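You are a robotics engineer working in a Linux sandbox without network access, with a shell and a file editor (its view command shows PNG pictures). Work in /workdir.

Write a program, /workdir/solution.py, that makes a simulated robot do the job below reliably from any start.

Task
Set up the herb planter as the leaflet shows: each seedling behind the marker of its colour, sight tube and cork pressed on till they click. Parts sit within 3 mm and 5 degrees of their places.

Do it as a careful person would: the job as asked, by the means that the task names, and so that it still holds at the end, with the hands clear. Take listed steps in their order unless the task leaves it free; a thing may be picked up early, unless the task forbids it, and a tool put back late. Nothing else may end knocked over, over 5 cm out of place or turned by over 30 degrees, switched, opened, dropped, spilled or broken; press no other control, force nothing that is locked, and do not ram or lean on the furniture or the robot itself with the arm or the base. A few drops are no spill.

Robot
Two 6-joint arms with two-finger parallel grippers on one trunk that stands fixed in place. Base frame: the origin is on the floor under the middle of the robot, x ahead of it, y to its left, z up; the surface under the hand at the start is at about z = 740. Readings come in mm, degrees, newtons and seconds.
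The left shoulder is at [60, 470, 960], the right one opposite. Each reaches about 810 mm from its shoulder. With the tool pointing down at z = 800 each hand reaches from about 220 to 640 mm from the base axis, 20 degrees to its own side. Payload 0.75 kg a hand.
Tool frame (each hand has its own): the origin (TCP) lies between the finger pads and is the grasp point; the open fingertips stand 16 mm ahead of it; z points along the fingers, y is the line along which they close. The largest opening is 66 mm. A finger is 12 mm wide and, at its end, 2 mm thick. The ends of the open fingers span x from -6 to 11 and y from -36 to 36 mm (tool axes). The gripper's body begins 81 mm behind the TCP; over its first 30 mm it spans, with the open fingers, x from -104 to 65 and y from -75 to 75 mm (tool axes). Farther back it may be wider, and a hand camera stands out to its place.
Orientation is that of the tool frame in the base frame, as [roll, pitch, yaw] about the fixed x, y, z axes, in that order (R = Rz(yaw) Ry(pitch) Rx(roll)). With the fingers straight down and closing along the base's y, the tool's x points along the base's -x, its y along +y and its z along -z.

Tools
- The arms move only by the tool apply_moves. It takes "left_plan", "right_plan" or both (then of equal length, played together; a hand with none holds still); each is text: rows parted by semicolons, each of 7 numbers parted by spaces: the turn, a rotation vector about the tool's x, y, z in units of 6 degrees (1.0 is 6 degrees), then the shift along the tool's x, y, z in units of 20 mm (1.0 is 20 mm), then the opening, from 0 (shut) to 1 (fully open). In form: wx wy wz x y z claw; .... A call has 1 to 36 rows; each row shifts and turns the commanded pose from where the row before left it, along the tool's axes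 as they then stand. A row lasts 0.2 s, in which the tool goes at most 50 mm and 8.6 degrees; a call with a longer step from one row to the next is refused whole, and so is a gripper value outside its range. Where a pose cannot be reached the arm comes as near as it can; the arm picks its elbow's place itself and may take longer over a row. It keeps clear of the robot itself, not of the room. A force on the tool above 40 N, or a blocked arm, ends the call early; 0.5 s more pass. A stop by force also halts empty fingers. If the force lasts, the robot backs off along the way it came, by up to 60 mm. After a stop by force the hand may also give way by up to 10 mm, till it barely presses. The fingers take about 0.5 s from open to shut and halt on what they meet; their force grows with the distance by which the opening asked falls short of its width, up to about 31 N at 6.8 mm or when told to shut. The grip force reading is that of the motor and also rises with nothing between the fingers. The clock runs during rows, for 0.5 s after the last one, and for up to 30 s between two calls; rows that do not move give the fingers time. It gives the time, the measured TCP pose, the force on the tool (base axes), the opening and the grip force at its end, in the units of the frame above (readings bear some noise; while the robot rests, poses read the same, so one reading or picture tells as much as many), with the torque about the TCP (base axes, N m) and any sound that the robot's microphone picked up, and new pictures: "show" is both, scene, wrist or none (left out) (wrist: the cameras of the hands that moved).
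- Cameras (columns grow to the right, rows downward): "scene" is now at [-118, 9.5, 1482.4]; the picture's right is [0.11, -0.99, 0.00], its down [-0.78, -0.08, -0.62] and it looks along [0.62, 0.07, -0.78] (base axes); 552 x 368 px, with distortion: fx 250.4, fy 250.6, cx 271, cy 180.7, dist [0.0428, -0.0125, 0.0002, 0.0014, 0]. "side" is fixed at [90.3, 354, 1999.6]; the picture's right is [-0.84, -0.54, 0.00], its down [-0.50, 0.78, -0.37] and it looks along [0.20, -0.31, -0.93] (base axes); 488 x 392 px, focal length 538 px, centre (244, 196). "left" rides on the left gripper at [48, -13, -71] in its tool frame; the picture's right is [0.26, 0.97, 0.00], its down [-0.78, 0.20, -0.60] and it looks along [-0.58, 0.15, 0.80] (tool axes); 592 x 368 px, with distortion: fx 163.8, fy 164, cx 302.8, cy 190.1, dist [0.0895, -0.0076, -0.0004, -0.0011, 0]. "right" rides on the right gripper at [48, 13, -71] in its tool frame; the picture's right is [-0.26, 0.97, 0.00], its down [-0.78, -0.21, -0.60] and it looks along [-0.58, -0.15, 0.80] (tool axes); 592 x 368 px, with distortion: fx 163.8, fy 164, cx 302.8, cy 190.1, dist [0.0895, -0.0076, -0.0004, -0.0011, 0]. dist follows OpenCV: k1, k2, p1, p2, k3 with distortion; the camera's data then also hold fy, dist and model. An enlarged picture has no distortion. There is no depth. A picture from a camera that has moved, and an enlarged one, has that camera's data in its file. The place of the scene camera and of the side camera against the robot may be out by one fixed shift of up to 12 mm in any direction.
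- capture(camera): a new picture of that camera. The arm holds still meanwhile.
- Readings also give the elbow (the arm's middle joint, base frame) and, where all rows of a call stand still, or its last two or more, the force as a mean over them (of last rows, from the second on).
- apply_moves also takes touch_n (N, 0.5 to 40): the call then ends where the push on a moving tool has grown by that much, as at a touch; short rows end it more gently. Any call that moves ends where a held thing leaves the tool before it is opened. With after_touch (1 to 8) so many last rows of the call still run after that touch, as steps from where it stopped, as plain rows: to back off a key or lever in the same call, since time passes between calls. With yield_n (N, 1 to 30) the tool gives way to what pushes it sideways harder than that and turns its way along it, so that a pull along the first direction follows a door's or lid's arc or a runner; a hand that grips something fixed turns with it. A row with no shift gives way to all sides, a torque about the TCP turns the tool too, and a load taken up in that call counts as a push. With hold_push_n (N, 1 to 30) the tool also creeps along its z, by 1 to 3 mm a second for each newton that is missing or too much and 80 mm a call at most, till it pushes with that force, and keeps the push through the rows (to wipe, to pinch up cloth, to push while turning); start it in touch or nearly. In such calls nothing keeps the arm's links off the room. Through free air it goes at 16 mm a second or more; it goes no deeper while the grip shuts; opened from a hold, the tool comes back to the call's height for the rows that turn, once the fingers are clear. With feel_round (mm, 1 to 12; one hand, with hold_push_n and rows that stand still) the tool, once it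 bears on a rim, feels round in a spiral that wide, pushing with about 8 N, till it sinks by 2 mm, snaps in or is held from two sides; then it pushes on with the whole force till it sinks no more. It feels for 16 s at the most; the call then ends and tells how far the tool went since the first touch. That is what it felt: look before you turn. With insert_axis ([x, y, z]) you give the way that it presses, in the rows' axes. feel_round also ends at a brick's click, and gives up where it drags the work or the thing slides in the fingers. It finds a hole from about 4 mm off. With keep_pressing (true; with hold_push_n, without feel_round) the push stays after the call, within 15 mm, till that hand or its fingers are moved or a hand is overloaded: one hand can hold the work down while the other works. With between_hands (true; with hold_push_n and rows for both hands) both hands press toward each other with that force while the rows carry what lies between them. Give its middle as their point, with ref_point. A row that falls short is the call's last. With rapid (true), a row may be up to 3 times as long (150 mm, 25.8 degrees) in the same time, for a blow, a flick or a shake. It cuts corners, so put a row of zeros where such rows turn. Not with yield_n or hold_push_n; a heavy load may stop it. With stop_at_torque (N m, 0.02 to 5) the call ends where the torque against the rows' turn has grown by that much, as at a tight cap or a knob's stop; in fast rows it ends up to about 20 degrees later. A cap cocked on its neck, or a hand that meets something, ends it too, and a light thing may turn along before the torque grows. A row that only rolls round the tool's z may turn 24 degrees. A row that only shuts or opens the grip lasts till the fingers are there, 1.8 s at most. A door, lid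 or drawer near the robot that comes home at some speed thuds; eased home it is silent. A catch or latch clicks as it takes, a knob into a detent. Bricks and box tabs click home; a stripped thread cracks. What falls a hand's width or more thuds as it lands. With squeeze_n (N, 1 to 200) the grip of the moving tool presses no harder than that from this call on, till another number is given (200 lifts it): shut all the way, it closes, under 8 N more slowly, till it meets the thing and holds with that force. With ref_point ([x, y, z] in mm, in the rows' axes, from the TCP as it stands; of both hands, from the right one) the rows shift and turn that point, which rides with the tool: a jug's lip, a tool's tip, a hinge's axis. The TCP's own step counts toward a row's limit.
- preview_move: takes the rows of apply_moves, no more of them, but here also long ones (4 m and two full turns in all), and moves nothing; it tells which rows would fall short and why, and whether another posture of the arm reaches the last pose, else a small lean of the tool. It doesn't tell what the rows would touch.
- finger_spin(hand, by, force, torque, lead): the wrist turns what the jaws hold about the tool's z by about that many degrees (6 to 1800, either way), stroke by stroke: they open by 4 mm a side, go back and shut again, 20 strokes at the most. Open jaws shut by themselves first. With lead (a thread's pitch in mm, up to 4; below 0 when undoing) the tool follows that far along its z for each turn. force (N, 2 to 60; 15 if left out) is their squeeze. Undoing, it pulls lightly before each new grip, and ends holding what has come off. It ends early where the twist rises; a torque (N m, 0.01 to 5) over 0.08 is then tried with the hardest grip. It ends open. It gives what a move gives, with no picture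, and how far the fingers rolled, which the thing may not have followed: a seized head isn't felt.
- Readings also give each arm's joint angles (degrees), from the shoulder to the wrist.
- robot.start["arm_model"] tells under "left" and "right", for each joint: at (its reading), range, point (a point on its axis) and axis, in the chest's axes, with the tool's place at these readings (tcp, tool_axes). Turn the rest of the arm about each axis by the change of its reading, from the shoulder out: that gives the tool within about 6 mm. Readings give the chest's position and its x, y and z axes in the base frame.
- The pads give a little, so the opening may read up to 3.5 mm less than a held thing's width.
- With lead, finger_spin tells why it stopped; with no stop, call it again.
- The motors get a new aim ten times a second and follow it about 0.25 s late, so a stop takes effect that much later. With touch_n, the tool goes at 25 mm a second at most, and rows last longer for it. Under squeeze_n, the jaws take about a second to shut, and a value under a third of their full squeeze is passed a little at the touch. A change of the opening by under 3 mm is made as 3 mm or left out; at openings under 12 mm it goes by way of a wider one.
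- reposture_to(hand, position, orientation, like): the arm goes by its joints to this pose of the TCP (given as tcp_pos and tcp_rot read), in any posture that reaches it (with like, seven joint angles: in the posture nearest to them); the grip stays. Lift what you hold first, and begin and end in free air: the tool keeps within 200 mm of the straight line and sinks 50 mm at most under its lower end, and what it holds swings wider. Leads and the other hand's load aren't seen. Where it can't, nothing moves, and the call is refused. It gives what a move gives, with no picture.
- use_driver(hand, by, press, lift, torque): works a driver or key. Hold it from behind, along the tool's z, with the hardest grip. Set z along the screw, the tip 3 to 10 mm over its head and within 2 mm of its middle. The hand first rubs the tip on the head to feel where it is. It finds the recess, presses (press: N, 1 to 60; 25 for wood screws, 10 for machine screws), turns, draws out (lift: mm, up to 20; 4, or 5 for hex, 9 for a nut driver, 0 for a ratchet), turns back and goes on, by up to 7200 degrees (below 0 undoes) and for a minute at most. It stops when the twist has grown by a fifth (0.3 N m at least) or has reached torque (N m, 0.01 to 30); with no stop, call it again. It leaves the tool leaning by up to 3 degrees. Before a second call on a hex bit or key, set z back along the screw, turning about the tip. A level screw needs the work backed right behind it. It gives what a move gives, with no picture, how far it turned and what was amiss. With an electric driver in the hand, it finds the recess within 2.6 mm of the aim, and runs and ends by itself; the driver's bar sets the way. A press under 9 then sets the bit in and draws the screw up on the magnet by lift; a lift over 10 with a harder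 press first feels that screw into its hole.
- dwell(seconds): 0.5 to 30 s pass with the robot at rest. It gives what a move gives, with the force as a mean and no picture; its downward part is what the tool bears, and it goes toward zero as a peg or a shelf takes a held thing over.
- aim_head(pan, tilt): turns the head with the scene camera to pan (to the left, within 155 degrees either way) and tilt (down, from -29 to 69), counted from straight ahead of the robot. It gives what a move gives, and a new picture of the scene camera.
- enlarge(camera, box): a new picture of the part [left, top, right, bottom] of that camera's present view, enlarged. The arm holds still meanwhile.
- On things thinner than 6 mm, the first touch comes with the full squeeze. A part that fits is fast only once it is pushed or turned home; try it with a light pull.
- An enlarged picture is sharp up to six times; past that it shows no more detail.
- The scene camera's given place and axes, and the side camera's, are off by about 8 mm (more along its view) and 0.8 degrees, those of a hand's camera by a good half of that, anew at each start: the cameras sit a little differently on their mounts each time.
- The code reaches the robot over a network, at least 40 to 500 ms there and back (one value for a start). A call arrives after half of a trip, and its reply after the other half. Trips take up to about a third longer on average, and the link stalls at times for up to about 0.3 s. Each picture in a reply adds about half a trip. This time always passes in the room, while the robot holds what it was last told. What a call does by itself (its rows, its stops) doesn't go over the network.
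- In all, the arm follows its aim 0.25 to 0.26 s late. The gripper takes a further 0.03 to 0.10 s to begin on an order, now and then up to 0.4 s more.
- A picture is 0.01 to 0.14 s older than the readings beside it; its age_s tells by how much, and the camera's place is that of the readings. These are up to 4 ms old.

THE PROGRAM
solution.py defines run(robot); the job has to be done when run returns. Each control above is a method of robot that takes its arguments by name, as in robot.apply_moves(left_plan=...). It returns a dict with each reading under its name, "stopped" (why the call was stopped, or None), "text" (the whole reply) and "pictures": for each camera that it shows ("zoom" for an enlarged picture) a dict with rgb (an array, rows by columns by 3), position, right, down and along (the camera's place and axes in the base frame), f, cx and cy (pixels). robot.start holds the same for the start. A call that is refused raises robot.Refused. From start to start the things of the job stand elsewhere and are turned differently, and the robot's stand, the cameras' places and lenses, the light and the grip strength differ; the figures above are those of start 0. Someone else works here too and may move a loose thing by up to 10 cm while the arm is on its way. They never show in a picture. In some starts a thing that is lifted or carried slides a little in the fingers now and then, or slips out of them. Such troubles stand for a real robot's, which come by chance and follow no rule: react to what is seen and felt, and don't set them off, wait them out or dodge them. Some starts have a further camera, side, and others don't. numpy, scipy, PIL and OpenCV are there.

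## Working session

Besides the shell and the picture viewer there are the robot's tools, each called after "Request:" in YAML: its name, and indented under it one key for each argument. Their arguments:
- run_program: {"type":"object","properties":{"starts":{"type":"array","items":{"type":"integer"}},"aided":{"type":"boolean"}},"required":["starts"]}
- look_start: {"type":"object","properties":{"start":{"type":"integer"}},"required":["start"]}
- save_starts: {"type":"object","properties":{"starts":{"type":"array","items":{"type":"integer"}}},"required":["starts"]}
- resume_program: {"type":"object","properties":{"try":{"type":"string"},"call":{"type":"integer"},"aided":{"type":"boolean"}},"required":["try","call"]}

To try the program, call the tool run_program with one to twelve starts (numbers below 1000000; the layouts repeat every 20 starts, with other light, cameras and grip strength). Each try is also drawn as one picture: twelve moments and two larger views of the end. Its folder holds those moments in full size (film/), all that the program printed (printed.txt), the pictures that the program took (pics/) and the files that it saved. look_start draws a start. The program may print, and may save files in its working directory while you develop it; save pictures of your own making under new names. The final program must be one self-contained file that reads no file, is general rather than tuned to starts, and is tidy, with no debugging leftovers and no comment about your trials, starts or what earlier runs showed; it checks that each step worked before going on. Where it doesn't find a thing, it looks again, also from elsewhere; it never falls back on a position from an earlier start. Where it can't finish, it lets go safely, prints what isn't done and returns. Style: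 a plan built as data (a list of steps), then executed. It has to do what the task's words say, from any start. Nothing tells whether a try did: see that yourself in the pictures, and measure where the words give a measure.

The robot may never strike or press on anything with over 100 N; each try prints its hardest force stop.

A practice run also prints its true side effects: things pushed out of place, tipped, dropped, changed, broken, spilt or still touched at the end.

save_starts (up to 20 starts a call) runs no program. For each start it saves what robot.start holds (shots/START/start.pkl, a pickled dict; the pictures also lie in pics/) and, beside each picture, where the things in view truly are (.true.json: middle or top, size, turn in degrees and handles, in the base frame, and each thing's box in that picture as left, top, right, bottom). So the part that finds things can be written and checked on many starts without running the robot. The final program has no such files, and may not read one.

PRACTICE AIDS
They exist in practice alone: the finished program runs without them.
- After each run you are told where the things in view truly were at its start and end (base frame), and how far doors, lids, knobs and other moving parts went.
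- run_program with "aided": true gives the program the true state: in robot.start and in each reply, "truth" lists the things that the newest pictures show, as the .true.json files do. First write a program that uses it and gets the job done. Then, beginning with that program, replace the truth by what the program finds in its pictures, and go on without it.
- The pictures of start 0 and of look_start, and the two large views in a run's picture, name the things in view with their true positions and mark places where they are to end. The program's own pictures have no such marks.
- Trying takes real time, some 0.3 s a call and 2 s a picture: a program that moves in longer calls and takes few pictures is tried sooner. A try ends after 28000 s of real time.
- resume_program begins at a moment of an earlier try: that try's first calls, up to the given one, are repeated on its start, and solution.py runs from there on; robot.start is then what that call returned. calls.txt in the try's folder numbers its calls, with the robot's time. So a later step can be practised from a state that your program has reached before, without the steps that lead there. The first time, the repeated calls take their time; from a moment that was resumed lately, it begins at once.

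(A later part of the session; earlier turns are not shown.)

```bash
cd /workdir && cat src/30_vision.py src/40_chain.py
```

```text
# ---------------------------------------------------------------------------------- vision

SHOWN = 0.55


class View:
    """One picture with its lens. mount is the camera's pose in the frame that bears it.

    drift is how that frame has moved since the first of the pictures that are fitted together.
    """

    def __init__(self, picture, mount=None):
        self.rgb = np.asarray(picture['rgb'])[:, :, :3].astype(np.float32)
        self.size = np.array(self.rgb.shape[1::-1])
        self.focal = np.array([picture['f'], picture.get('fy') or picture['f']], float)
        self.centre = np.array([picture['cx'], picture['cy']], float) - 0.5
        self.dist = np.zeros(5) if picture.get('dist') is None else np.array(picture['dist'], float)
        left, _, right = np.linalg.svd(np.c_[picture['right'], picture['down'], picture['along']])
        self.given = pose(picture['position'], left @ right)
        self.mount, self.drift = np.eye(4) if mount is None else mount, np.eye(4)

    def project(self, points):
        points = carry(inverse(self.mount), points)
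        depth = np.maximum(points[..., 2], 1e-3)
        x, y = points[..., 0] / depth, points[..., 1] / depth
        k1, k2, p1, p2, k3 = self.dist
        rr = np.minimum(x * x + y * y, 5.0)
        gain = 1 + rr * (k1 + rr * (k2 + rr * k3))
        bent = np.stack([x * gain + 2 * p1 * x * y + p2 * (rr + 2 * x * x),
                         y * gain + p1 * (rr + 2 * y * y) + 2 * p2 * x * y], axis=-1)
        return bent * self.focal + self.centre

    def slopes(self, points):
        """How the pixels of points move with the points: an array of 2 x 3 matrices."""
        pixels = self.project(points)
        return np.stack([(self.project(points + 0.01 * way) - pixels) / 0.01
                         for way in np.eye(3)], axis=-1)

    def shows(self, points, margin=4.0):
        pixels = self.project(points)
        return ((pixels > margin) & (pixels < self.size - 1 - margin)).all(axis=-1) \
            & (unit(points - self.mount[:3, 3]) @ self.mount[:3, 2] > 0.4)

    def sample(self, pixels, image=None):
        """The picture's values at an array of pixels (rows by columns by 2)."""
        pixels, image = pixels.astype(np.float32), self.rgb if image is None else image
        return np.hstack([cv2.remap(image, part, None, cv2.INTER_LINEAR,
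                                    borderMode=cv2.BORDER_REPLICATE)
                          for part in np.array_split(pixels, pixels.shape[1] // 30000 + 1, 1)])


class Body:
    """A shape in a fit. Its pose is in the world, or in the bearer's frame if it rides along.

    slack holds how far the pose may be off (3 shifts, 3 turns about the pivot); a body without
    it is fixed. A body moves along with each of its bases. One that is not used only hides others.
    """

    def __init__(self, shape, frame, slack=None, rides=False, used=True, pivot=(0, 0, 0)):
        self.shape, self.pose, self.pivot = shape, frame, pose(pivot)
        self.start = frame @ self.pivot
        self.slack = None if slack is None else np.array(slack, float)
        self.rides, self.used, self.bases = rides, used, []
        self.seen, self.support = 0, 0.0

    @property
    def shows(self):
        """Whether the last fit found the body's edges, as far as they are in view."""
        return self.seen <= 12 or self.support > SHOWN - 0.1

    def before(self, bearer):
        return self.pose if self.rides else inverse(bearer) @ self.pose

    def way_back(self):
        return step_between(self.pose @ self.pivot, self.start)


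def trace(bodies, bearer, eye, rays, ground):
    """The distance, stuff and normal of what each ray meets first, in the bearer's frame."""
    depth, stuff = np.full(len(rays), np.inf), np.full(len(rays), STUFF[ground])
    normal = np.zeros((len(rays), 3))
    for body in bodies:
        frame = body.before(bearer)
        t, kind, facing = body.shape.trace(carry(inverse(frame), eye), rays @ frame[:3, :3])
        first = t < depth
        depth[first], stuff[first] = t[first], kind[first]
        normal[first] = facing[first] @ frame[:3, :3].T
    return depth, stuff, normal * -np.sign((normal * rays).sum(axis=1, keepdims=True))


def likeness(got, sides, leeway):
    """How well the tints on the two sides of edges agree with the stuffs expected there."""
    wanted = tint(TONES[sides])[:, :, None]
    sheen = tint(TONES[STUFF['board']]) - wanted
    share = (((got - wanted) * sheen).sum(axis=-1, keepdims=True)
             / ((sheen ** 2).sum(axis=-1, keepdims=True) + 1e-3)).clip(-0.5, 0.75)
    wanted = wanted + GLOSS[sides][:, :, None, None] * share * sheen
    change = wanted[1] - wanted[0]
    error = np.linalg.norm(got[1] - got[0] - change, axis=-1)
    return np.exp(-0.5 * (error / (0.13 + 0.4 * np.linalg.norm(change, axis=-1))) ** 2
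                  - 0.5 * ((got - wanted) ** 2).sum(axis=(0, 3)) / leeway ** 2)


class Probes:
    """The visible edge points of the bodies in one view, and the colour steps found across them."""

    SPACING = 3.0
    CHOICES = 4

    def __init__(self, view, bearer, bodies, ground='table'):
        self.view, eye, bearer = view, view.mount[:3, 3], bearer @ view.drift
        rows = [np.zeros((0, 11))]
        for index, body in enumerate(bodies):
            frame = body.before(bearer)
            curves = body.shape.edges(carry(inverse(frame), eye)) if body.used else []
            if not curves:
                continue
            local, tangent = (np.vstack(part) for part in zip(*curves))
            number = np.repeat(np.arange(len(curves)), [len(curve[0]) for curve in curves])
            points = carry(frame, local)
            steps = np.linalg.norm(np.diff(view.project(points), axis=0, prepend=0), axis=1)
            run = np.cumsum(steps.clip(0, self.SPACING)) // self.SPACING
            keep = view.shows(points) & (np.diff(run, prepend=-1) > 0)
            rows.append(np.c_[local, points, tangent @ frame[:3, :3].T,
                              0 * number + index, number][keep])
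        rows = np.vstack(rows)
        points, tangent = rows[:, 3:6], rows[:, 6:9]
        length = np.linalg.norm(points - eye, axis=1)
        across = unit(np.cross(points - eye, tangent))
        slopes = view.slopes(points)
        normal = unit(np.einsum('nij,nj->ni', slopes, tangent))[:, ::-1] * (1, -1)
        gain = np.einsum('ni,nij,nj->n', normal, slopes, across)
        normal *= np.sign(gain)[:, None]
        pixel_wide = across / np.maximum(np.abs(gain), 1e-3)[:, None]
        offsets = (0, -1.3, 1.3, -4, 4)
        rays = unit(np.vstack([points - eye + k * pixel_wide for k in offsets]))
        depth, stuff, facing = (part.reshape(len(offsets), len(rows), *part.shape[1:])
                                for part in trace(bodies, bearer, eye, rays, ground))
        front = depth < length - 1.5
        keep = ~front[0] | (~(front[1] & front[2]) & (np.abs(depth[0] - length) < 6))
        keep &= (stuff != STUFF['unknown']).all(axis=0)
        keep &= (stuff[1] != stuff[2]) | ((facing[1] * facing[2]).sum(axis=1) < 0.8) \
            | (np.abs(np.minimum(depth[1], 1e4) - np.minimum(depth[2], 1e4)) > 12)
        self.local, self.sides = rows[keep, :3], stuff[1:3, keep]
        self.body, self.edge = rows[keep, 9].astype(int), (rows[keep, 9:] @ (1000, 1)).astype(int)
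        self.say = np.bincount(self.edge)[self.edge].clip(3) ** -0.5
        self.normal, self.pixel = normal[keep], view.project(points[keep])
        self.gain = np.abs(gain[keep])
        self.found, self.merit = np.zeros((2, len(self.pixel), self.CHOICES))

    def search(self, reach):
        """Finds the colour steps within reach pixels, and rates them by the colours expected."""
        if not len(self.pixel):
            return
        run = np.arange(-reach - 3.5, reach + 3.6, 0.5)
        line = self.pixel[:, None] + run[:, None] * self.normal[:, None]
        along = self.normal[:, None, ::-1] * (1, -1)
        rgb = sum(self.view.sample(line + k * along) for k in (-1.2, 0, 1.2)) / 3
        rgb = cv2.GaussianBlur(rgb, (7, 1), 1.0)
        tone = tones(rgb)
        merit = likeness(tint(np.stack([tone[:, 1:-9], tone[:, 9:-1]])), self.sides, 0.4)
        strength = np.linalg.norm(tone[:, 6:-4] - tone[:, 4:-6], axis=-1)
        merit *= strength ** 2 / (strength ** 2 + 0.09 ** 2)
        rise = np.linalg.norm(rgb[:, 6:-4] - rgb[:, 4:-6], axis=-1)
        low, peak, high = rise[:, :-2], rise[:, 1:-1], rise[:, 2:]
        merit = merit[:, 1:-1] * ((peak >= low) & (peak > high))
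        place = run[6:-6] + 0.25 * (high - low) / np.maximum(2 * peak - low - high, 1e-6)
        best = np.argsort(-merit, axis=1)[:, :self.CHOICES]
        self.merit = np.take_along_axis(merit, best, axis=1)
        self.found = np.where(self.merit > 0, np.take_along_axis(place, best, axis=1), 0.0)

    def match(self, moved, blur, some=slice(None)):
        """Each probe's way to its likeliest step and its trust, were the model moved so far."""
        miss = self.found[some] - moved[..., None]
        weight = self.merit[some] * np.exp(-0.5 * (miss / blur) ** 2)
        total = weight.sum(axis=-1)
        return (weight * miss).sum(axis=-1) / (total + 1e-9), total / (total + 0.15)

    def weights(self, trust, scale):
        """The probes' weights. Those on one edge share its errors, so they count as few."""
        shared = np.bincount(self.edge, trust)[self.edge] / 2.5
        return trust / (0.2 * scale + shared * ((0.15 * self.gain) ** 2 + (0.15 * scale) ** 2))

    def slopes(self, bearer, bodies, loose):
        """How the probes move across their edges with each unknown, and how far they have moved."""
        rows, bearer = np.zeros((len(self.pixel), 6 + 6 * len(loose))), bearer @ self.view.drift
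        outer, points = np.zeros((2, len(self.pixel), 3))
        for index in np.unique(self.body):
            mine = self.body == index
            outer[mine] = carry(bodies[index].pose, self.local[mine])
            points[mine] = carry(bodies[index].before(bearer), self.local[mine])
        moved = ((self.view.project(points) - self.pixel) * self.normal).sum(axis=1)
        pulls = np.einsum('ni,nij->nj', self.normal, self.view.slopes(points))
        for index in np.unique(self.body):
            body, mine = bodies[index], self.body == index
            pull = pulls[mine] if body.rides else pulls[mine] @ bearer[:3, :3].T

            def about(frame):
                return np.c_[pull, np.radians(np.cross(outer[mine] - frame[:3, 3], pull))]

            if not body.rides:
                rows[mine, :6] = -about(bearer)
            for number, mover in enumerate(loose, 1):
                if mover is body or mover in body.bases:
                    rows[mine, 6 * number:6 * number + 6] = about(mover.pose @ mover.pivot)
        return rows, moved

    def best_guess(self, rows, moved, slack, reach):
        """The step of six unknowns, among random ones within their slack, that most edges favour."""
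        some = np.flatnonzero(rows.any(axis=1))
        some = some[::len(some) // 300 + 1]
        random, best = np.random.default_rng(0), np.zeros(6)
        for width in (1.2, 0.5, 0.25) if len(some) else ():
            steps = best + np.vstack([np.zeros(6), random.normal(size=(700, 6))]) * slack * width
            blur = max(1.2, reach * width / 7)
            trust = self.match(moved[some] + steps @ rows[some].T, blur, some)[1]
            cost = ((steps / np.maximum(slack, 1e-3)) ** 2).sum(axis=1)
            best = steps[np.argmax(np.average(trust, 1, self.say[some]) - 0.003 * cost)]
        return best


class Fit:
    """Fits the pose of a camera's bearer, and of the bodies that have slack, to pictures."""

    def __init__(self, bearer, slack, bodies):
        self.start, self.bearer, self.bodies = bearer, bearer, bodies
        self.loose = [body for body in bodies if body.slack is not None]
        self.slacks = np.array([slack] + [body.slack for body in self.loose], float).clip(1e-3)
        self.doubt, self.support = np.diag(self.slacks[0] ** 2), 0.0

    def way_back(self):
        """The steps that lead each pose back to where it started."""
        return np.array([step_between(self.bearer, self.start)]
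                        + [body.way_back() for body in self.loose])

    def nudge(self, steps):
        self.bearer = nudged(self.bearer, steps[0])
        for mover, step in zip(self.loose, steps[1:]):
            change = nudged(mover.pose @ mover.pivot, step) @ inverse(mover.pose @ mover.pivot)
            mover.pose = change @ mover.pose
            for body in self.bodies:
                if mover in body.bases:
                    body.pose, body.start = change @ body.pose, change @ body.start

    def run(self, views, reaches):
        """Runs a round for each of the reaches, which are search ranges in the first view's pixels.

        A first reach of 7 or more begins with a wide search. Each body is told the share of its
        edges that the views show.
        """
        scales = [min(view.focal[0] / views[0].focal[0], 3.0) for view in views]
        for number, reach in enumerate(reaches):
            probes = [Probes(view, self.bearer, self.bodies) for view in views]
            for probe, scale in zip(probes, scales):
                probe.search(np.ceil(reach * scale))
            if number == 0 and reach >= 7:
                self._leap(probes[0], reach)
            for blur in np.geomspace(min(reach / 2.5, 3.0), max(reach / 12, 0.7), 4):
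                self._improve(probes, scales, blur)
        return self

    def _leap(self, probe, reach):
        for index in np.flatnonzero(self.slacks.max(axis=1) > 1):
            rows, moved = probe.slopes(self.bearer, self.bodies, self.loose)
            steps = np.zeros(self.slacks.shape)
            steps[index] = probe.best_guess(rows[:, 6 * index:6 * index + 6], moved,
                                            self.slacks[index], reach)
            self.nudge(steps)

    def _improve(self, probes, scales, blur):
        matrix = np.diag(self.slacks.ravel() ** -2)
        vector, tally = matrix @ self.way_back().ravel(), np.zeros((len(self.bodies), 3))
        for probe, scale in zip(probes, scales):
            rows, moved = probe.slopes(self.bearer, self.bodies, self.loose)
            miss, trust = probe.match(moved, blur * np.sqrt(scale))
            weight = probe.weights(trust, scale)
            matrix += rows.T @ (rows * weight[:, None])
            vector += rows.T @ (miss * weight)
            np.add.at(tally, probe.body, np.c_[trust >= 0, probe.say, probe.say * (trust > 0.45)])
        self.nudge(np.linalg.solve(matrix, vector).reshape(-1, 6))
        self.doubt = np.linalg.inv(matrix)[:6, :6]
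        for body, (seen, total, found) in zip(self.bodies, tally):
            body.seen, body.support = int(seen), found / max(total, 1e-3)
        _, total, found = tally[[not body.rides for body in self.bodies]].sum(axis=0)
        self.support = found / max(total, 5)


def scan(view, camera, shape, attitudes, places, step):
    """Poses of a shape, best first, whose outline shows the right colours in the view.

    Each of the attitudes (poses about the origin) is tried at each of the places, step mm apart.
    """
    middle, found = places.mean(axis=0), []
    wide = 0.8 * step * view.focal[0] / norm(middle - (camera @ view.mount)[:3, 3])
    tints = tint(tones(cv2.GaussianBlur(view.rgb, (0, 0), 0.4 * wide)))
    for attitude in attitudes:
        probes = Probes(view, camera, [Body(shape, pose(middle) @ attitude)], 'board')
        outline = np.flatnonzero(probes.sides[0] != probes.sides[1])
        spots = places
        for count, kept in ((9, len(places) // 30 + 40), (60, 40)) if len(outline) else ():
            some = outline[np.linspace(0, len(outline) - 1, count).astype(int)]
            pixels = view.project(carry(inverse(camera),
                                        carry(attitude, probes.local[some])[:, None] + spots))
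            got = np.stack([view.sample(pixels + k * probes.normal[some, None], tints)
                            for k in (-wide, wide)])
            contrast = ((got[1] - got[0]) ** 2).sum(axis=-1)
            score = (likeness(got, probes.sides[:, some], 0.25)
                     * contrast / (contrast + 0.05 ** 2)).mean(axis=0)
            order = np.argsort(-score)[:kept]
            spots, score = spots[order], score[order]
        found += [(value, pose(spot) @ attitude) for value, spot in zip(score, spots)]
    return sorted(found, key=lambda entry: -entry[0])


# The straight edges of a finger's outline, with y counted from its tip's inner face.
FINGER_EDGES = [((-4.0, 0.4, 12.7), (-23.9, 5.9, -43.4), 24),
                ((7.3, 3.8, 13.8), (12.6, 14.2, -11.0), 14),
                ((-0.9, 0.1, 16.0), (5.0, 0.1, 16.0), 5)]


def finger_points(points, gap):
    """Points of one finger, as they lie on each of the two at this opening."""
    return [(np.asarray(points, float) + (0, gap / 2, 0)) * (1, sign, 1) for sign in (1, -1)]


def find_mount(given, shots):
    """The hand camera's pose in the tool frame, from the dark outline of the fingers.

    Each shot is a view and the fingers' opening in it. Also returns how sharp the outline is.
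    """
    line = np.vstack([np.linspace(a, b, count) for a, b, count in FINGER_EDGES])
    ahead = np.vstack([np.tile(np.subtract(b, a), (count, 1)) for a, b, count in FINGER_EDGES])
    brights = [cv2.GaussianBlur(view.rgb.max(axis=2), (0, 0), 0.8) for view, _ in shots]

    def outline(step, offset=0.0):
        pixels = []
        for view, gap in shots:
            view.mount = nudged(given, step)
            pixels.append(view.project(np.vstack(finger_points(line + offset, gap))))
        return np.array(pixels)

    def across(pixels, run):
        return np.array([view.sample(points[:, None] + run[:, None] * normal[:, None], bright)
                         for (view, _), bright, points, normal
                         in zip(shots, brights, pixels, normals)])

    step = np.zeros(6)
    normals = unit(outline(step, 0.01 * ahead) - outline(step))[..., ::-1] * (1, -1)
    normals *= np.sign(((outline(step) - outline(step, (6, 3, -5) - line)) * normals).sum(
        axis=-1, keepdims=True))
    shifts, score = np.mgrid[-16:16.1:1.0, -12:12.1:1.0, -18:18.1:1.5].reshape(3, -1).T, 0
    for (view, gap), bright, normal in zip(shots, brights, normals):
        pixels = view.project(np.vstack(finger_points(line, gap)) - shifts[:, None])
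        outside, inside = (tones(view.sample(pixels + k * normal, bright)) for k in (3, -3))
        score = score + (outside - inside).clip(-0.3, 0.5).mean(axis=1)
    step[:3] = shifts[score.argmax()]
    prior = 1 / np.array([7, 7, 7, 0.35, 0.35, 0.35]) ** 2
    for reach in (6, 4, 3, 3, 3):
        pixels, run = outline(step), np.arange(-reach, reach + 0.01, 0.25)
        level = across(pixels, run).reshape(-1, len(run))
        rise = (level[:, 4:] - level[:, :-4]) * np.exp(-0.5 * (run[2:-2] / reach) ** 2)
        miss = run[2:-2][rise.argmax(axis=1)]
        weight = (rise.max(axis=1) / 15).clip(0, 1) / (1 + (miss * 5 / reach) ** 2)
        rows = np.array([((outline(step + 0.01 * way) - pixels) * normals).sum(axis=-1).ravel()
                         for way in np.eye(6)]).T / 0.01
        step = step + np.linalg.solve(
            rows.T @ (rows * weight[:, None]) / len(shots) + np.diag(prior),
            rows.T @ (miss * weight) / len(shots) - prior * step)
    return nudged(given, step), np.percentile(weight.reshape(-1, len(line)).mean(axis=0), 25)


def finger_masks(gap):
    """Rough solids round the fingers, which hide what lies behind them."""
    blade = [(x, y, 16.5) for x in (-3.3, 7.4) for y in (-0.2, 3.2)] \
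        + [(x, y, -50) for x in (-27, 19) for y in (6.0, 30)]
    bulge = [(x, y, z) for x, z in ((8, -34), (28, -48), (28, -58), (-28, -80), (15, -80))
             for y in (5.5, 35 - 0.4 * abs(x))]
    shape = Shape()
    for points in finger_points(blade, gap) + finger_points(bulge, gap):
        shape.hull('unknown', points)
    return Body(shape, np.eye(4), rides=True, used=False)


# ---------------------------------------------------------------------------------- kinematics

JOINTS = [0, 1, 3, 4, 5, 6]
FULL_LENGTH = 602.0
CRANK = 12.5


class Chain:
    """The six joints of one arm, from the model that the robot gives at its start."""

    def __init__(self, start, side):
        model = start['arm_model'][side]
        chest = pose(start['chest position'], np.array(start['chest axes'], float).T)
        self.at = np.array(model['at'], float)[JOINTS]
        self.limits = np.array(model['range'], float)[JOINTS]
        self.limits[2, 0] = CRANK + 3
        self.points = carry(chest, np.array(model['point'])[JOINTS])
        self.axes = unit(np.array(model['axis'], float)[JOINTS] @ chest[:3, :3].T)
        left, _, right = np.linalg.svd(np.array(model['tool_axes'], float).T)
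        self.tool = chest @ pose(model['tcp'], left @ right)
        self.shoulder, self.wrist = self.points[1], carry(inverse(self.tool), self.points[4])

    def links(self, angles):
        """The tool's pose, and a point on each joint's axis and that axis."""
        frame, points, axes = np.eye(4), [], []
        for point, axis, angle in zip(self.points, self.axes, angles - self.at):
            points.append(carry(frame, point))
            axes.append(frame[:3, :3] @ axis)
            spin = turn(axis * angle)
            frame = frame @ pose(point - spin @ point, spin)
        return frame @ self.tool, np.array(points), np.array(axes)

    def slopes(self, angles):
        """The tool's pose, and its shift and turn for a degree of each joint."""
        tool, points, axes = self.links(angles)
        return tool, np.c_[np.radians(np.cross(axes, tool[:3, 3] - points)), axes].T

    def posture(self, goal):
        """Nearly the joint angles that reach goal with the elbow up and the wrist bent forward."""
        arm = carry(goal, self.wrist) - self.shoulder
        fold, slope = np.degrees(np.arccos([min(norm(arm) / FULL_LENGTH, 1), unit(arm)[2]]))
        waist = np.degrees(np.arctan2(arm[1], arm[0])) * self.axes[0, 2]
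        angles = np.array([waist, slope - fold - CRANK, 2 * fold + CRANK, 0, 0, 0])
        straight, _, axes = self.links(angles)
        forearm = np.c_[np.cross(axes[4], axes[3]), axes[4], axes[3]]
        bent = Rotation.from_matrix(forearm.T @ goal[:3, :3] @ straight[:3, :3].T @ forearm)
        angles[3:] = bent.as_euler('ZYZ', degrees=True) * (1, 1, np.sign(axes[5] @ axes[3]))
        return angles

    def solve(self, goal, angles):
        """The joint angles near the given ones that come closest to goal, and the miss in mm."""
        scale = np.array([1, 1, 1, 3, 3, 3.0])
        for _ in range(40):
            tool, slopes = self.slopes(angles)
            miss, slopes = step_between(tool, goal) * scale, slopes * scale[:, None]
            if norm(miss) < 0.01:
                break
            step = np.linalg.solve(slopes.T @ slopes + 0.01 * np.eye(6), slopes.T @ miss)
            angles = np.clip(angles + step * min(1, 20 / np.abs(step).max()), *self.limits.T)
        return angles, norm(miss)
```

```bash
cd /workdir && cat src/45_bench.py src/50_hand.py
```

```text
# ---------------------------------------------------------------------------------- the map

FIXED = (0, 0, 0, 0, 0, 0)
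RESTING = (0.4, 0.4, 0, 0, 0, 0.2)
STANDING = (1, 1, 0, 0, 0, 0.5)
ASKEW = (4, 4, 3, 7, 7, 5)
HEAD_SLACK = (14, 14, 14, 0.8, 0.8, 0.8)


class Part:
    """A thing on the bench. step is the step that put it in its place, if any did."""

    def __init__(self, name, frame=None):
        self.name, self.kind, self.pose = name, KINDS[name], frame
        self.step, self.clicked = None, False

    def body(self, slack=None, used=True):
        return Body(self.kind.shape, self.pose, slack, used=used)


def lattice(frame, half, step):
    """Points step apart on a level rectangle about the frame's origin."""
    xs, ys = (np.arange(-size, size + 0.1, step) for size in half)
    return carry(frame, [(x, y, 0) for x in xs for y in ys])


def yaws(middle, reach, step):
    return [upright((0, 0, 0), middle + yaw) for yaw in np.arange(-reach, reach + 0.1, step)]


def distinct(found, count):
    """The first few of a scan's poses that lie well apart."""
    frames = []
    for _, frame in found:
        if len(frames) < count and all(norm(frame[:3, 3] - other[:3, 3]) > 12 for other in frames):
            frames.append(frame)
    return frames


def enlarged(robot, camera, view, bearer, points):
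    """An enlarged view of the same camera that just shows the points."""
    pixels = view.project(carry(inverse(bearer), points))
    low, high = pixels.min(axis=0), pixels.max(axis=0)
    half = view.size / 2 * np.clip(((high - low) / view.size).max(), 1 / 6, 0.9)
    middle = ((low + high) / 2).clip(half, view.size - half)
    box = [int(value) for value in (*(middle - half), *(middle + half))]
    zoom = View(robot.enlarge(camera=camera, box=box)['pictures']['zoom'], view.mount)
    zoom.drift = view.mount @ inverse(view.given) @ zoom.given @ inverse(view.mount)
    return zoom


def box_corners(low, high):
    return np.array([(x, y, z) for x in (low[0], high[0]) for y in (low[1], high[1])
                     for z in (low[2], high[2])], float)


def colour_of(view, camera, body, others):
    """The herb colour that is most like what the view shows of a seedling's cup or a marker."""
    colours = [colour for colour, _ in HERBS.values()]
    points = np.random.default_rng(0).uniform(body.shape.low, body.shape.high, (200, 3))
    points, eye = carry(body.before(camera), points), view.mount[:3, 3]
    depth, stuff, _ = trace([body], camera, eye, unit(points - eye), 'table')
    shown = np.isin(stuff, [STUFF[colour] for colour in colours]) \
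        & (depth < trace(others, camera, eye, unit(points - eye), 'table')[0])
    if not shown.any():
        return None
    seen = np.median(tint(tones(view.sample(view.project(points[None, shown]))))[0], axis=0)
    return min(colours, key=lambda colour: norm(seen - tint(TONES[STUFF[colour]])))


class Bench:
    """Where the parts are, as the head camera sees them. The trough sets the map's frame."""

    def __init__(self, robot):
        self.robot, self.fix = robot, np.eye(4)
        names = ['trough', 'board'] + [step.kind for step in PLAN]
        self.parts = [Part(name) for name in sorted(names, key=list(KINDS).index)]
        self.trough, self.board = self.parts[:2]

    def known(self, *besides):
        return [part for part in self.parts if part.pose is not None and part not in besides]

    def placed(self, name):
        """The part that the step of this name has put in place."""
        bases = {'trough': self.trough, 'board': self.board}
        return {**bases, **{part.step.name: part for part in self.known() if part.step}}.get(name)

    def seat(self, step):
        return self.placed(step.base).pose @ pose(step.at)

    def berths(self, part):
        """The steps, not yet done, whose place would take the part."""
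        return [step for step in PLAN if step.kind.split()[-1] == part.name.split()[-1]
                and self.placed(step.base) and not self.placed(step.name)]

    def stack(self, part):
        """The part and those that it rests on, from the lowest up."""
        return (self.stack(self.placed(part.step.base)) if part.step else []) + [part]

    def load(self, part):
        """The parts that rest on this one."""
        return [other for other in self.known(part) if part in self.stack(other)]

    def shift(self, part, frame):
        """Gives a part a new pose. What rests on it goes along."""
        for other in self.load(part):
            other.pose = frame @ inverse(part.pose) @ other.pose
        part.pose = frame

    def bodies(self, slacks=None):
        """A body for each known part, linked as the parts are stacked. slacks override the usual."""
        usual = {part: RESTING if part.step else STANDING for part in self.known(self.board)}
        bodies = {part: part.body({**usual, **(slacks or {})}.get(part)) for part in self.known()}
        for part, body in bodies.items():
            body.bases = [bodies[base] for base in self.stack(part)[:-1]]
        return bodies

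    def ground(self, points, part):
        """The points where they are free for the part, at the height of what it would rest on."""
        points = np.c_[points[:, :2], np.full(len(points), self.board.pose[2, 3] - BOARD[2])]
        others = self.known(part, *self.load(part))
        for other in others:
            if other.kind.floor:
                over = np.abs(carry(inverse(other.pose), points)[:, :2]) < other.kind.floor[:2]
                level = other.pose[2, 3] + other.kind.floor[2]
                points[:, 2] = np.maximum(points[:, 2], level * over.all(axis=1))
        for other in others:
            foot = carry(inverse(other.pose), points + 4 * UP)
            points = points[other.kind.shape.clearance(foot) > 3]
        return points

    def find_kit(self):
        """Turns the head till it sees the trough, and finds the board under that."""
        area = lattice(pose((520, 0, TABLE + BOARD[2])), (260, 400), 8)
        for pan, tilt in ((0, 52), (0, 42), (25, 48), (-25, 48)):
            view = View(self.robot.aim_head(pan=pan, tilt=tilt)['pictures']['scene'])
            score, frame = scan(view, view.given, self.trough.kind.shape, yaws(0, 45, 5), area,
                                8)[0]
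            if score < 0.4:
                continue
            view = enlarged(self.robot, 'scene', view, view.given,
                            carry(frame, box_corners((-300, -300, 0), (120, 300, 0))))
            trough = Body(self.trough.kind.shape, frame, (6, 6, 0, 0, 0, 3))
            Fit(view.given, FIXED, [trough]).run([view], (12, 5))
            camera = Fit(view.given, HEAD_SLACK, [trough]).run([view], (5, 3, 2)).bearer
            if trough.support > SHOWN:
                self.trough.pose, self.fix = trough.pose, camera @ inverse(view.given)
                self.board.pose = self.search(self.board, view, camera)
            if self.board.pose is not None:
                return
        raise Trouble('the planter kit is not in sight')

    def guesses(self, part, view, camera, area, pitch=0):
        """Likely poses of a part at this pitch: in a socket or a seat, or loose in the area."""
        shape, yaw = part.kind.shape, yaw_of(self.trough.pose)
        if part is self.trough or part is self.board:
            places = lattice(self.trough.pose, (150, 150), 6)
            return distinct(scan(view, camera, shape, yaws(yaw, 24, 3), places, 6), 5)
        if pitch % 180:
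            step, turns = 4, range(0, 360, 12)
        else:
            step, turns = (3, [0]) if part.kind.round else (5, yaw + np.arange(-60, 60.1, 2.5))
        found = distinct(scan(view, camera, shape, [shape.resting(pitch, yaw) for yaw in turns],
                              self.ground(lattice(*area, step), part), step), 4)
        return found if pitch else found + [self.seat(berth) for berth in self.berths(part)] \
            + [self.board.pose @ pose((*socket, 0)) for socket in part.kind.sockets]

    def trial(self, part, view, camera, frame, slack, reaches=(5, 3, 2)):
        """How well the view shows the part and its load once fitted from frame, and at what pose."""
        load = self.load(part)
        others = [other.body(used=False) for other in self.known(part, *load)]
        body = Body(part.kind.shape, frame, slack, pivot=part.kind.shape.middle)
        riders = [Body(other.kind.shape, frame @ inverse(part.pose) @ other.pose) for other in load]
        for rider in riders:
            rider.bases = [body]
        fit = Fit(camera, FIXED, others + riders + [body]).run([view], reaches)
        right = body.seen > 12 and part.kind.colour in (None, colour_of(view, camera, body, others))
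        return fit.support * right, body.pose

    def search(self, part, view, camera, area=None):
        """The pose at which the view shows the part, if it does: upright, lying or else askew."""
        area, found = area or (self.board.pose, BOARD[:2] + 60), []
        for pitch in (0, *part.kind.falls):
            for frame in self.guesses(part, view, camera, area, pitch):
                support, frame = self.trial(part, view, camera, frame, np.multiply(STANDING, 3))
                found.append((support - 0.05 * bool(pitch), frame))
            if max(found, key=FIRST)[0] > 0.8:
                break
        else:
            for _, frame in sorted(found, key=FIRST)[-5:] if part.kind.holds else ():
                support, frame = self.trial(part, view, camera, frame, ASKEW, (9, 5, 3, 2))
                found.append((support - 0.15, frame))
        return max([(SHOWN, None)] + found, key=FIRST)[1]

    def refit(self, views, slack):
        """Refines the camera's and the loose parts' poses. Returns the parts that do not show."""
        bodies = self.bodies()
        fit = Fit(self.fix @ views[0].given, slack, list(bodies.values())).run(views, (5, 3, 2))
        self.fix = fit.bearer @ inverse(views[0].given)
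        for part, body in bodies.items():
            if body.shows and not part.step:
                self.shift(part, body.pose)
        return [part for part, body in bodies.items() if not body.shows]

    def survey(self, held=()):
        """Checks each part's place and searches for those that are not where they were."""
        first = self.board.pose is None
        if first:
            self.find_kit()
        view = View(self.robot.capture(camera='scene')['pictures']['scene'])
        corner = (*(BOARD[:2] + 50), 0)
        views = [enlarged(self.robot, 'scene', view, self.fix @ view.given, carry(frame, corners))
                 for frame, corners in (
                     (self.board.pose, box_corners(np.negative(corner), corner)),
                     (self.trough.pose, box_corners((-55, -160, 0), (40, 160, 110))))]
        slack = HEAD_SLACK if first else (1, 1, 1, 0.1, 0.1, 0.1)
        gone = self.refit(views, slack)
        if any(self.trough in self.stack(part) for part in gone):
            frame = self.search(self.trough, views[0], self.fix @ view.given)
            self.shift(self.trough, self.trough.pose if frame is None else frame)
            gone = self.refit(views, slack)
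        for part in self.parts[2:]:
            if part in gone and not part.step:
                part.pose = None
        for part in self.parts[2:]:
            if (part.pose is None or part in gone) and part not in held:
                frame = self.search(part, views[0], self.fix @ view.given)
                if frame is not None and not self.load(part):
                    part.pose, part.step = frame, None
        self.refit(views, slack)
# ---------------------------------------------------------------------------------- hands

class Gauge:
    """Learns, as a Kalman filter, where the tool truly is for given joint readings.

    The unknowns are an offset of each joint, one of the tool and one of the whole arm.
    """

    def __init__(self, chain):
        self.chain = chain
        self.joints, self.tool, self.base = np.zeros(6), np.eye(4), pose(chain.shoulder)
        self.doubt = np.diag(np.array([3] * 6 + [3, 3, 3, 2, 2, 2, 20, 20, 12, 1, 1, 1.0]) ** 2)

    def _stand(self):
        return self.base @ pose(-self.chain.shoulder)

    def pose(self, angles):
        return self._stand() @ self.chain.links(angles + self.joints)[0] @ self.tool

    def posture(self, goal):
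        return self.chain.posture(inverse(self._stand()) @ goal @ inverse(self.tool)) - self.joints

    def solve(self, goal, angles):
        angles, miss = self.chain.solve(inverse(self._stand()) @ goal @ inverse(self.tool),
                                        angles + self.joints)
        return angles - self.joints, miss

    def arm(self, goal):
        """The line from the shoulder to the wrist with the tool at goal."""
        return carry(goal @ inverse(self.tool), self.chain.wrist) - self.base[:3, 3]

    def _slopes(self, angles):
        tool, slopes = self.chain.slopes(angles + self.joints)
        whole = np.eye(6)
        whole[:3, 3:] = np.radians(np.cross(np.eye(3), tool[:3, 3] - self.chain.shoulder)).T
        return np.hstack([slopes, np.kron(np.eye(2), tool[:3, :3]), whole])

    def spread(self, angles):
        slopes = self._slopes(angles)
        return np.sqrt(np.diag(slopes @ self.doubt @ slopes.T))

    def loosen(self, shift, spin):
        self.doubt[6:12, 6:12] += np.diag([shift ** 2] * 3 + [spin ** 2] * 3)

    def learn(self, angles, seen, doubt):
        slopes, miss = self._slopes(angles), step_between(self.pose(angles), seen)
        gain = self.doubt @ slopes.T @ np.linalg.inv(slopes @ self.doubt @ slopes.T + doubt)
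        step = gain @ miss
        likeliest = nudged(self.pose(angles), slopes @ step)
        self.joints, self.base = self.joints + step[:6], nudged(self.base, step[12:])
        self.tool = self.tool @ inverse(self.pose(angles)) @ likeliest
        self.doubt = self.doubt - gain @ slopes @ self.doubt


class Hand:
    """One arm with its gripper. It is steered by its joints, whose friction is made up for.

    A joint rests at its aim less its sag, give or take its play; strain tells to which side.
    """

    PLAY = np.array([0.14, 0.85, 0.38, 0.1, 0.1, 0.17])
    STIFFNESS = np.radians([43, 265, 227, 10, 45, 10]) * 1000
    SHOULDER = np.eye(6)[1]
    TREMOR = 0.27
    WIDEST = 66.0
    LONGEST = 594.0

    def __init__(self, robot, side):
        self.robot, self.side = robot, side
        self.chain = Chain(robot.start, side)
        self.gauge = Gauge(self.chain)
        self.read(robot.start)
        self.aim, self.opening = self.angles, self.WIDEST
        self.sag, self.sag_doubt = np.zeros(6), 1.0
        self.friction, self.strain = self.PLAY, np.zeros(6)
        self.given_mount = inverse(self.read_pose) @ View(robot.start['pictures'][side]).given
        self.mount = self.given_mount
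        self.home = pose((300, 400 * np.sign(self.chain.shoulder[1]), 1020), tool_axes(0, 0))
        self.part, self.hold, self.held_gap, self.origin = None, None, 0.0, None
        self.parked, self.calibrated, self.heard = False, False, ''

    def read(self, reply):
        def value(name):
            return reply[f'{self.side}_{name}']

        self.read_pose = pose(value('tcp_pos'), Rotation.from_euler(
            'xyz', value('tcp_rot'), degrees=True).as_matrix())
        self.angles = self.chain.solve(self.read_pose, np.array(value('joint angles'))[JOINTS])[0]
        self.gap = value('finger_gap')

    def picture(self):
        """A view from the hand's camera. The arm creeps, so its joints are read from that too."""
        view = View(self.robot.capture(camera=self.side)['pictures'][self.side], self.mount)
        self.read_pose = view.given @ inverse(self.given_mount)
        self.angles = self.chain.solve(self.read_pose, self.angles)[0]
        return view

    @property
    def pose(self):
        return self.gauge.pose(self.angles)

    @property
    def holds(self):
        return self.part is not None and self.gap > max(self.held_gap - 4, 1.5)

    @staticmethod
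    def shaken(angles):
        """How far each joint is shaken free of its friction: the wrist and a straight elbow are."""
        return np.array([0, 0, np.clip((80 - angles[2]) / 35, 0, 1), 1, 1, 1])

    def play(self, angles):
        return self.friction * (1 - self.shaken(angles))

    @property
    def mean_angles(self):
        """Where the joints come to rest on average, at the present aim."""
        return self.angles + self.shaken(self.angles) * (self.aim - self.sag - self.angles)

    def command(self, aims, rest=1, **options):
        """Sends the arm through these joint angles, a row each."""
        sent, steps = self.chain.links(self.aim)[0], []
        for angles in aims:
            step = inverse(sent) @ self.chain.links(angles)[0]
            spin, shift = turn_of(step[:3, :3]).round(2), step[:3, 3].round(1)
            sent = sent @ pose(shift, turn(spin))
            steps.append((*spin / 6, *shift / 20))
        rows = '; '.join(' '.join(f'{value:.5f}' for value in (*step, self.opening / self.WIDEST))
                         for step in steps + [np.zeros(6)] * rest)
        before = self.read_pose
        reply = self.robot.apply_moves(**{f'{self.side}_plan': rows, 'show': 'none'}, **options)
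        self.read(reply)
        way = norm(step_between(before, self.read_pose) * (1, 1, 1, 3, 3, 3))
        self.gauge.loosen(0.15 + 0.004 * way, 0.05 + 0.001 * way)
        self.sag_doubt += 0.001 + (0.0015 * way) ** 2
        self.aim = self.angles + self.sag if reply['stopped'] else \
            self.chain.solve(sent, [self.aim, *aims][-1])[0]
        self.heard, self.parked = self.heard + reply['text'], False
        if self.part is not None and not self.holds:
            raise Trouble(f'the {self.part.name} has slipped out of the {self.side} hand')
        if reply['stopped']:
            raise Trouble(reply['stopped'])

    def learn_lag(self, start):
        """Learns the joints' sag and friction from their lag, after a free move from start."""
        lag, play, shaken = self.aim - self.angles, self.play(self.angles), self.shaken(self.angles)
        error = lag - self.strain * play - self.sag
        gain = self.sag_doubt / (self.sag_doubt + self.TREMOR ** 2)
        sliding = (np.abs(self.angles - start) > 0.15) | (error * self.strain > 0)
        rate = 0.35 * (1 - shaken) * sliding * (np.abs(self.strain) >= 1)
        self.friction = np.clip(self.friction + rate * (1 - gain) * error * self.strain,
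                                0.6 * self.PLAY, 1.6 * self.PLAY)
        self.sag = np.clip(self.sag + (shaken * gain + rate * (1 + gain)) * error,
                           lag - 1.3 * play - shaken, lag + 1.3 * play + shaken)
        self.sag_doubt *= 1 - gain

    def follow(self, path, free=True):
        """Moves through a list of joint angles. free tells that it touches nothing at the end."""
        start, aims = self.angles, []
        strain = ((self.aim - start - self.sag) / self.friction).clip(-1.3, 1.3)
        for before, after in zip([start, *path], path):
            strain = np.clip(strain + (after - before) / 0.06, np.minimum(strain, -1),
                             np.maximum(strain, 1))
            if not aims:
                aims.append(before + self.sag + 0.8 * strain * self.play(before))
            aims.append(after + self.sag + strain * self.play(after))
        for first in range(0, len(aims), 34):
            self.command(aims[first:first + 34])
        self.strain = strain.clip(-1, 1)
        if free:
            self.learn_lag(start)

    def joints_at(self, goal, near):
        angles, miss = self.gauge.solve(goal, near)
        if miss > 1:
            raise Trouble(f'the {self.side} hand cannot reach that far')
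        return angles

    def line(self, angles, goal, pace):
        """The joint angles along the straight way from angles to goal, at most pace mm apart."""
        start, path = self.gauge.pose(angles), [angles]
        step = step_between(start, goal)
        for share in np.linspace(0, 1, int(max(norm(step[:3]) / pace, norm(step[3:]) / 5)) + 2)[1:]:
            path.append(self.joints_at(nudged(start, share * step), path[-1]))
        return path[1:]

    def swing(self, angles, goal, pace):
        """The joint angles along the way to goal on which each joint turns evenly."""
        end = self.joints_at(goal, self.gauge.posture(goal))
        shares = np.linspace(0, 1, 9)
        frames = [self.gauge.pose(angles + share * (end - angles)) for share in shares]
        steps = np.array([step_between(a, b) for a, b in zip(frames, frames[1:])])
        count = 8 * max(np.linalg.norm(steps[:, :3], axis=1).max() / pace,
                        np.linalg.norm(steps[:, 3:], axis=1).max() / 6)
        return [angles + share * (end - angles) for share in np.linspace(0, 1, int(count) + 2)[1:]]

    def move(self, goal, pace=10, free=True):
        self.follow(self.line(self.angles, goal, pace), free)

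    def slopes(self, angles, point):
        """How a point that rides with the tool shifts and turns for a degree of each joint."""
        tool, slopes = self.chain.slopes(angles + self.gauge.joints)
        slopes[:3] += np.radians(np.cross(slopes[3:].T, tool[:3, :3] @ point)).T
        return slopes

    def dipped(self, angles, point, height):
        """The angles, with the shoulder alone turned till the riding point is at that height."""
        for _ in range(2):
            rise = height - carry(self.gauge.pose(angles), point)[2]
            angles = angles + np.eye(6)[1] * rise / self.slopes(angles, point)[2, 1]
        return angles

    def hover(self, goal, point, height):
        """The pose that much over goal from which the shoulder alone leads down to it."""
        angles = self.joints_at(goal, self.gauge.posture(goal))
        return self.gauge.pose(self.dipped(angles, point, carry(goal, point)[2] + height))

    def line_up(self, goal, point):
        """Trims the wrist so that the shoulder alone will lower the riding point to its goal."""
        level, weight = carry(goal, point)[2], 1 / np.array([0.2, 0.2, 0.1, 1, 1, 0.2])
        wrist, trims = np.array([0, 0, 0, 1, 1, 1]), 0
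        for _ in range(8):
            start, angles = self.angles, self.dipped(self.mean_angles, point, level)
            miss = step_between(self.gauge.pose(angles) @ pose(point), goal @ pose(point))
            slopes = self.slopes(angles, point) * (wrist + self.SHOULDER)
            change = np.linalg.lstsq(slopes * weight[:, None], miss * weight, 1e-6)[0]
            if norm((miss - slopes @ change)[3:5]) > 1.2 or carry(self.pose, point)[2] < level + 1.5:
                self.move(self.hover(goal, point, 7))
            elif trims > 0 and max(norm(miss[:2]), 2 * abs(miss[5])) < 0.3:
                return
            else:
                eased = self.strain * (1 - self.SHOULDER)
                self.command([self.aim + change * wrist - eased * self.play(start)])
                self.strain, trims = self.strain - eased, trims + 1
                self.learn_lag(start)

    def sink(self, point, height, depth=0.0):
        """Lowers the riding point by the shoulder, bit by bit, to that depth under height.

        Tells whether it got there. It may meet something at height, and then stops pressing.
        """
        def above():
            return carry(self.pose, point)[2] - height

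        angles, aim, target, slack = self.mean_angles, self.aim.copy(), min(above(), 2 - depth / 4), 8
        for _ in range(10):
            start, target = self.angles, target - min(2.5, above() + depth + 0.5)
            aim[1] = self.dipped(angles, point, height + target)[1] + self.sag[1] + self.friction[1]
            self.ease(aim, self.SHOULDER)
            slack = min(above() - target, 8 if above() > 2 else slack)
            if above() < 0.8 - depth:
                self.learn_lag(start)
                return True
            if above() - target > slack + 4.5:
                break
        return False

    def push(self, goal, point, force):
        """Bears down with the riding point at its goal, by that force as the joints' give tells."""
        angles = self.joints_at(goal, self.angles)
        give = np.degrees(self.slopes(angles, point)[2]) * -force / self.STIFFNESS
        strain = np.tanh(give / 0.3)
        self.ease(angles + self.sag + give + strain * self.play(angles), strain, 2)

    def relax(self):
        """Takes the strain off the joints, so that the hand stays put when it lets go."""
        self.ease(self.angles + self.sag, np.zeros(6))

    def ease(self, aim, strain, rest=1):
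        self.strain = strain
        self.command([self.aim + share * (aim - self.aim) for share in (0.4, 0.7, 1)], rest)

    def set_fingers(self, opening, **options):
        self.opening, self.sag_doubt = min(opening, self.WIDEST), self.sag_doubt + 0.1
        self.command([], 3, **options)
```

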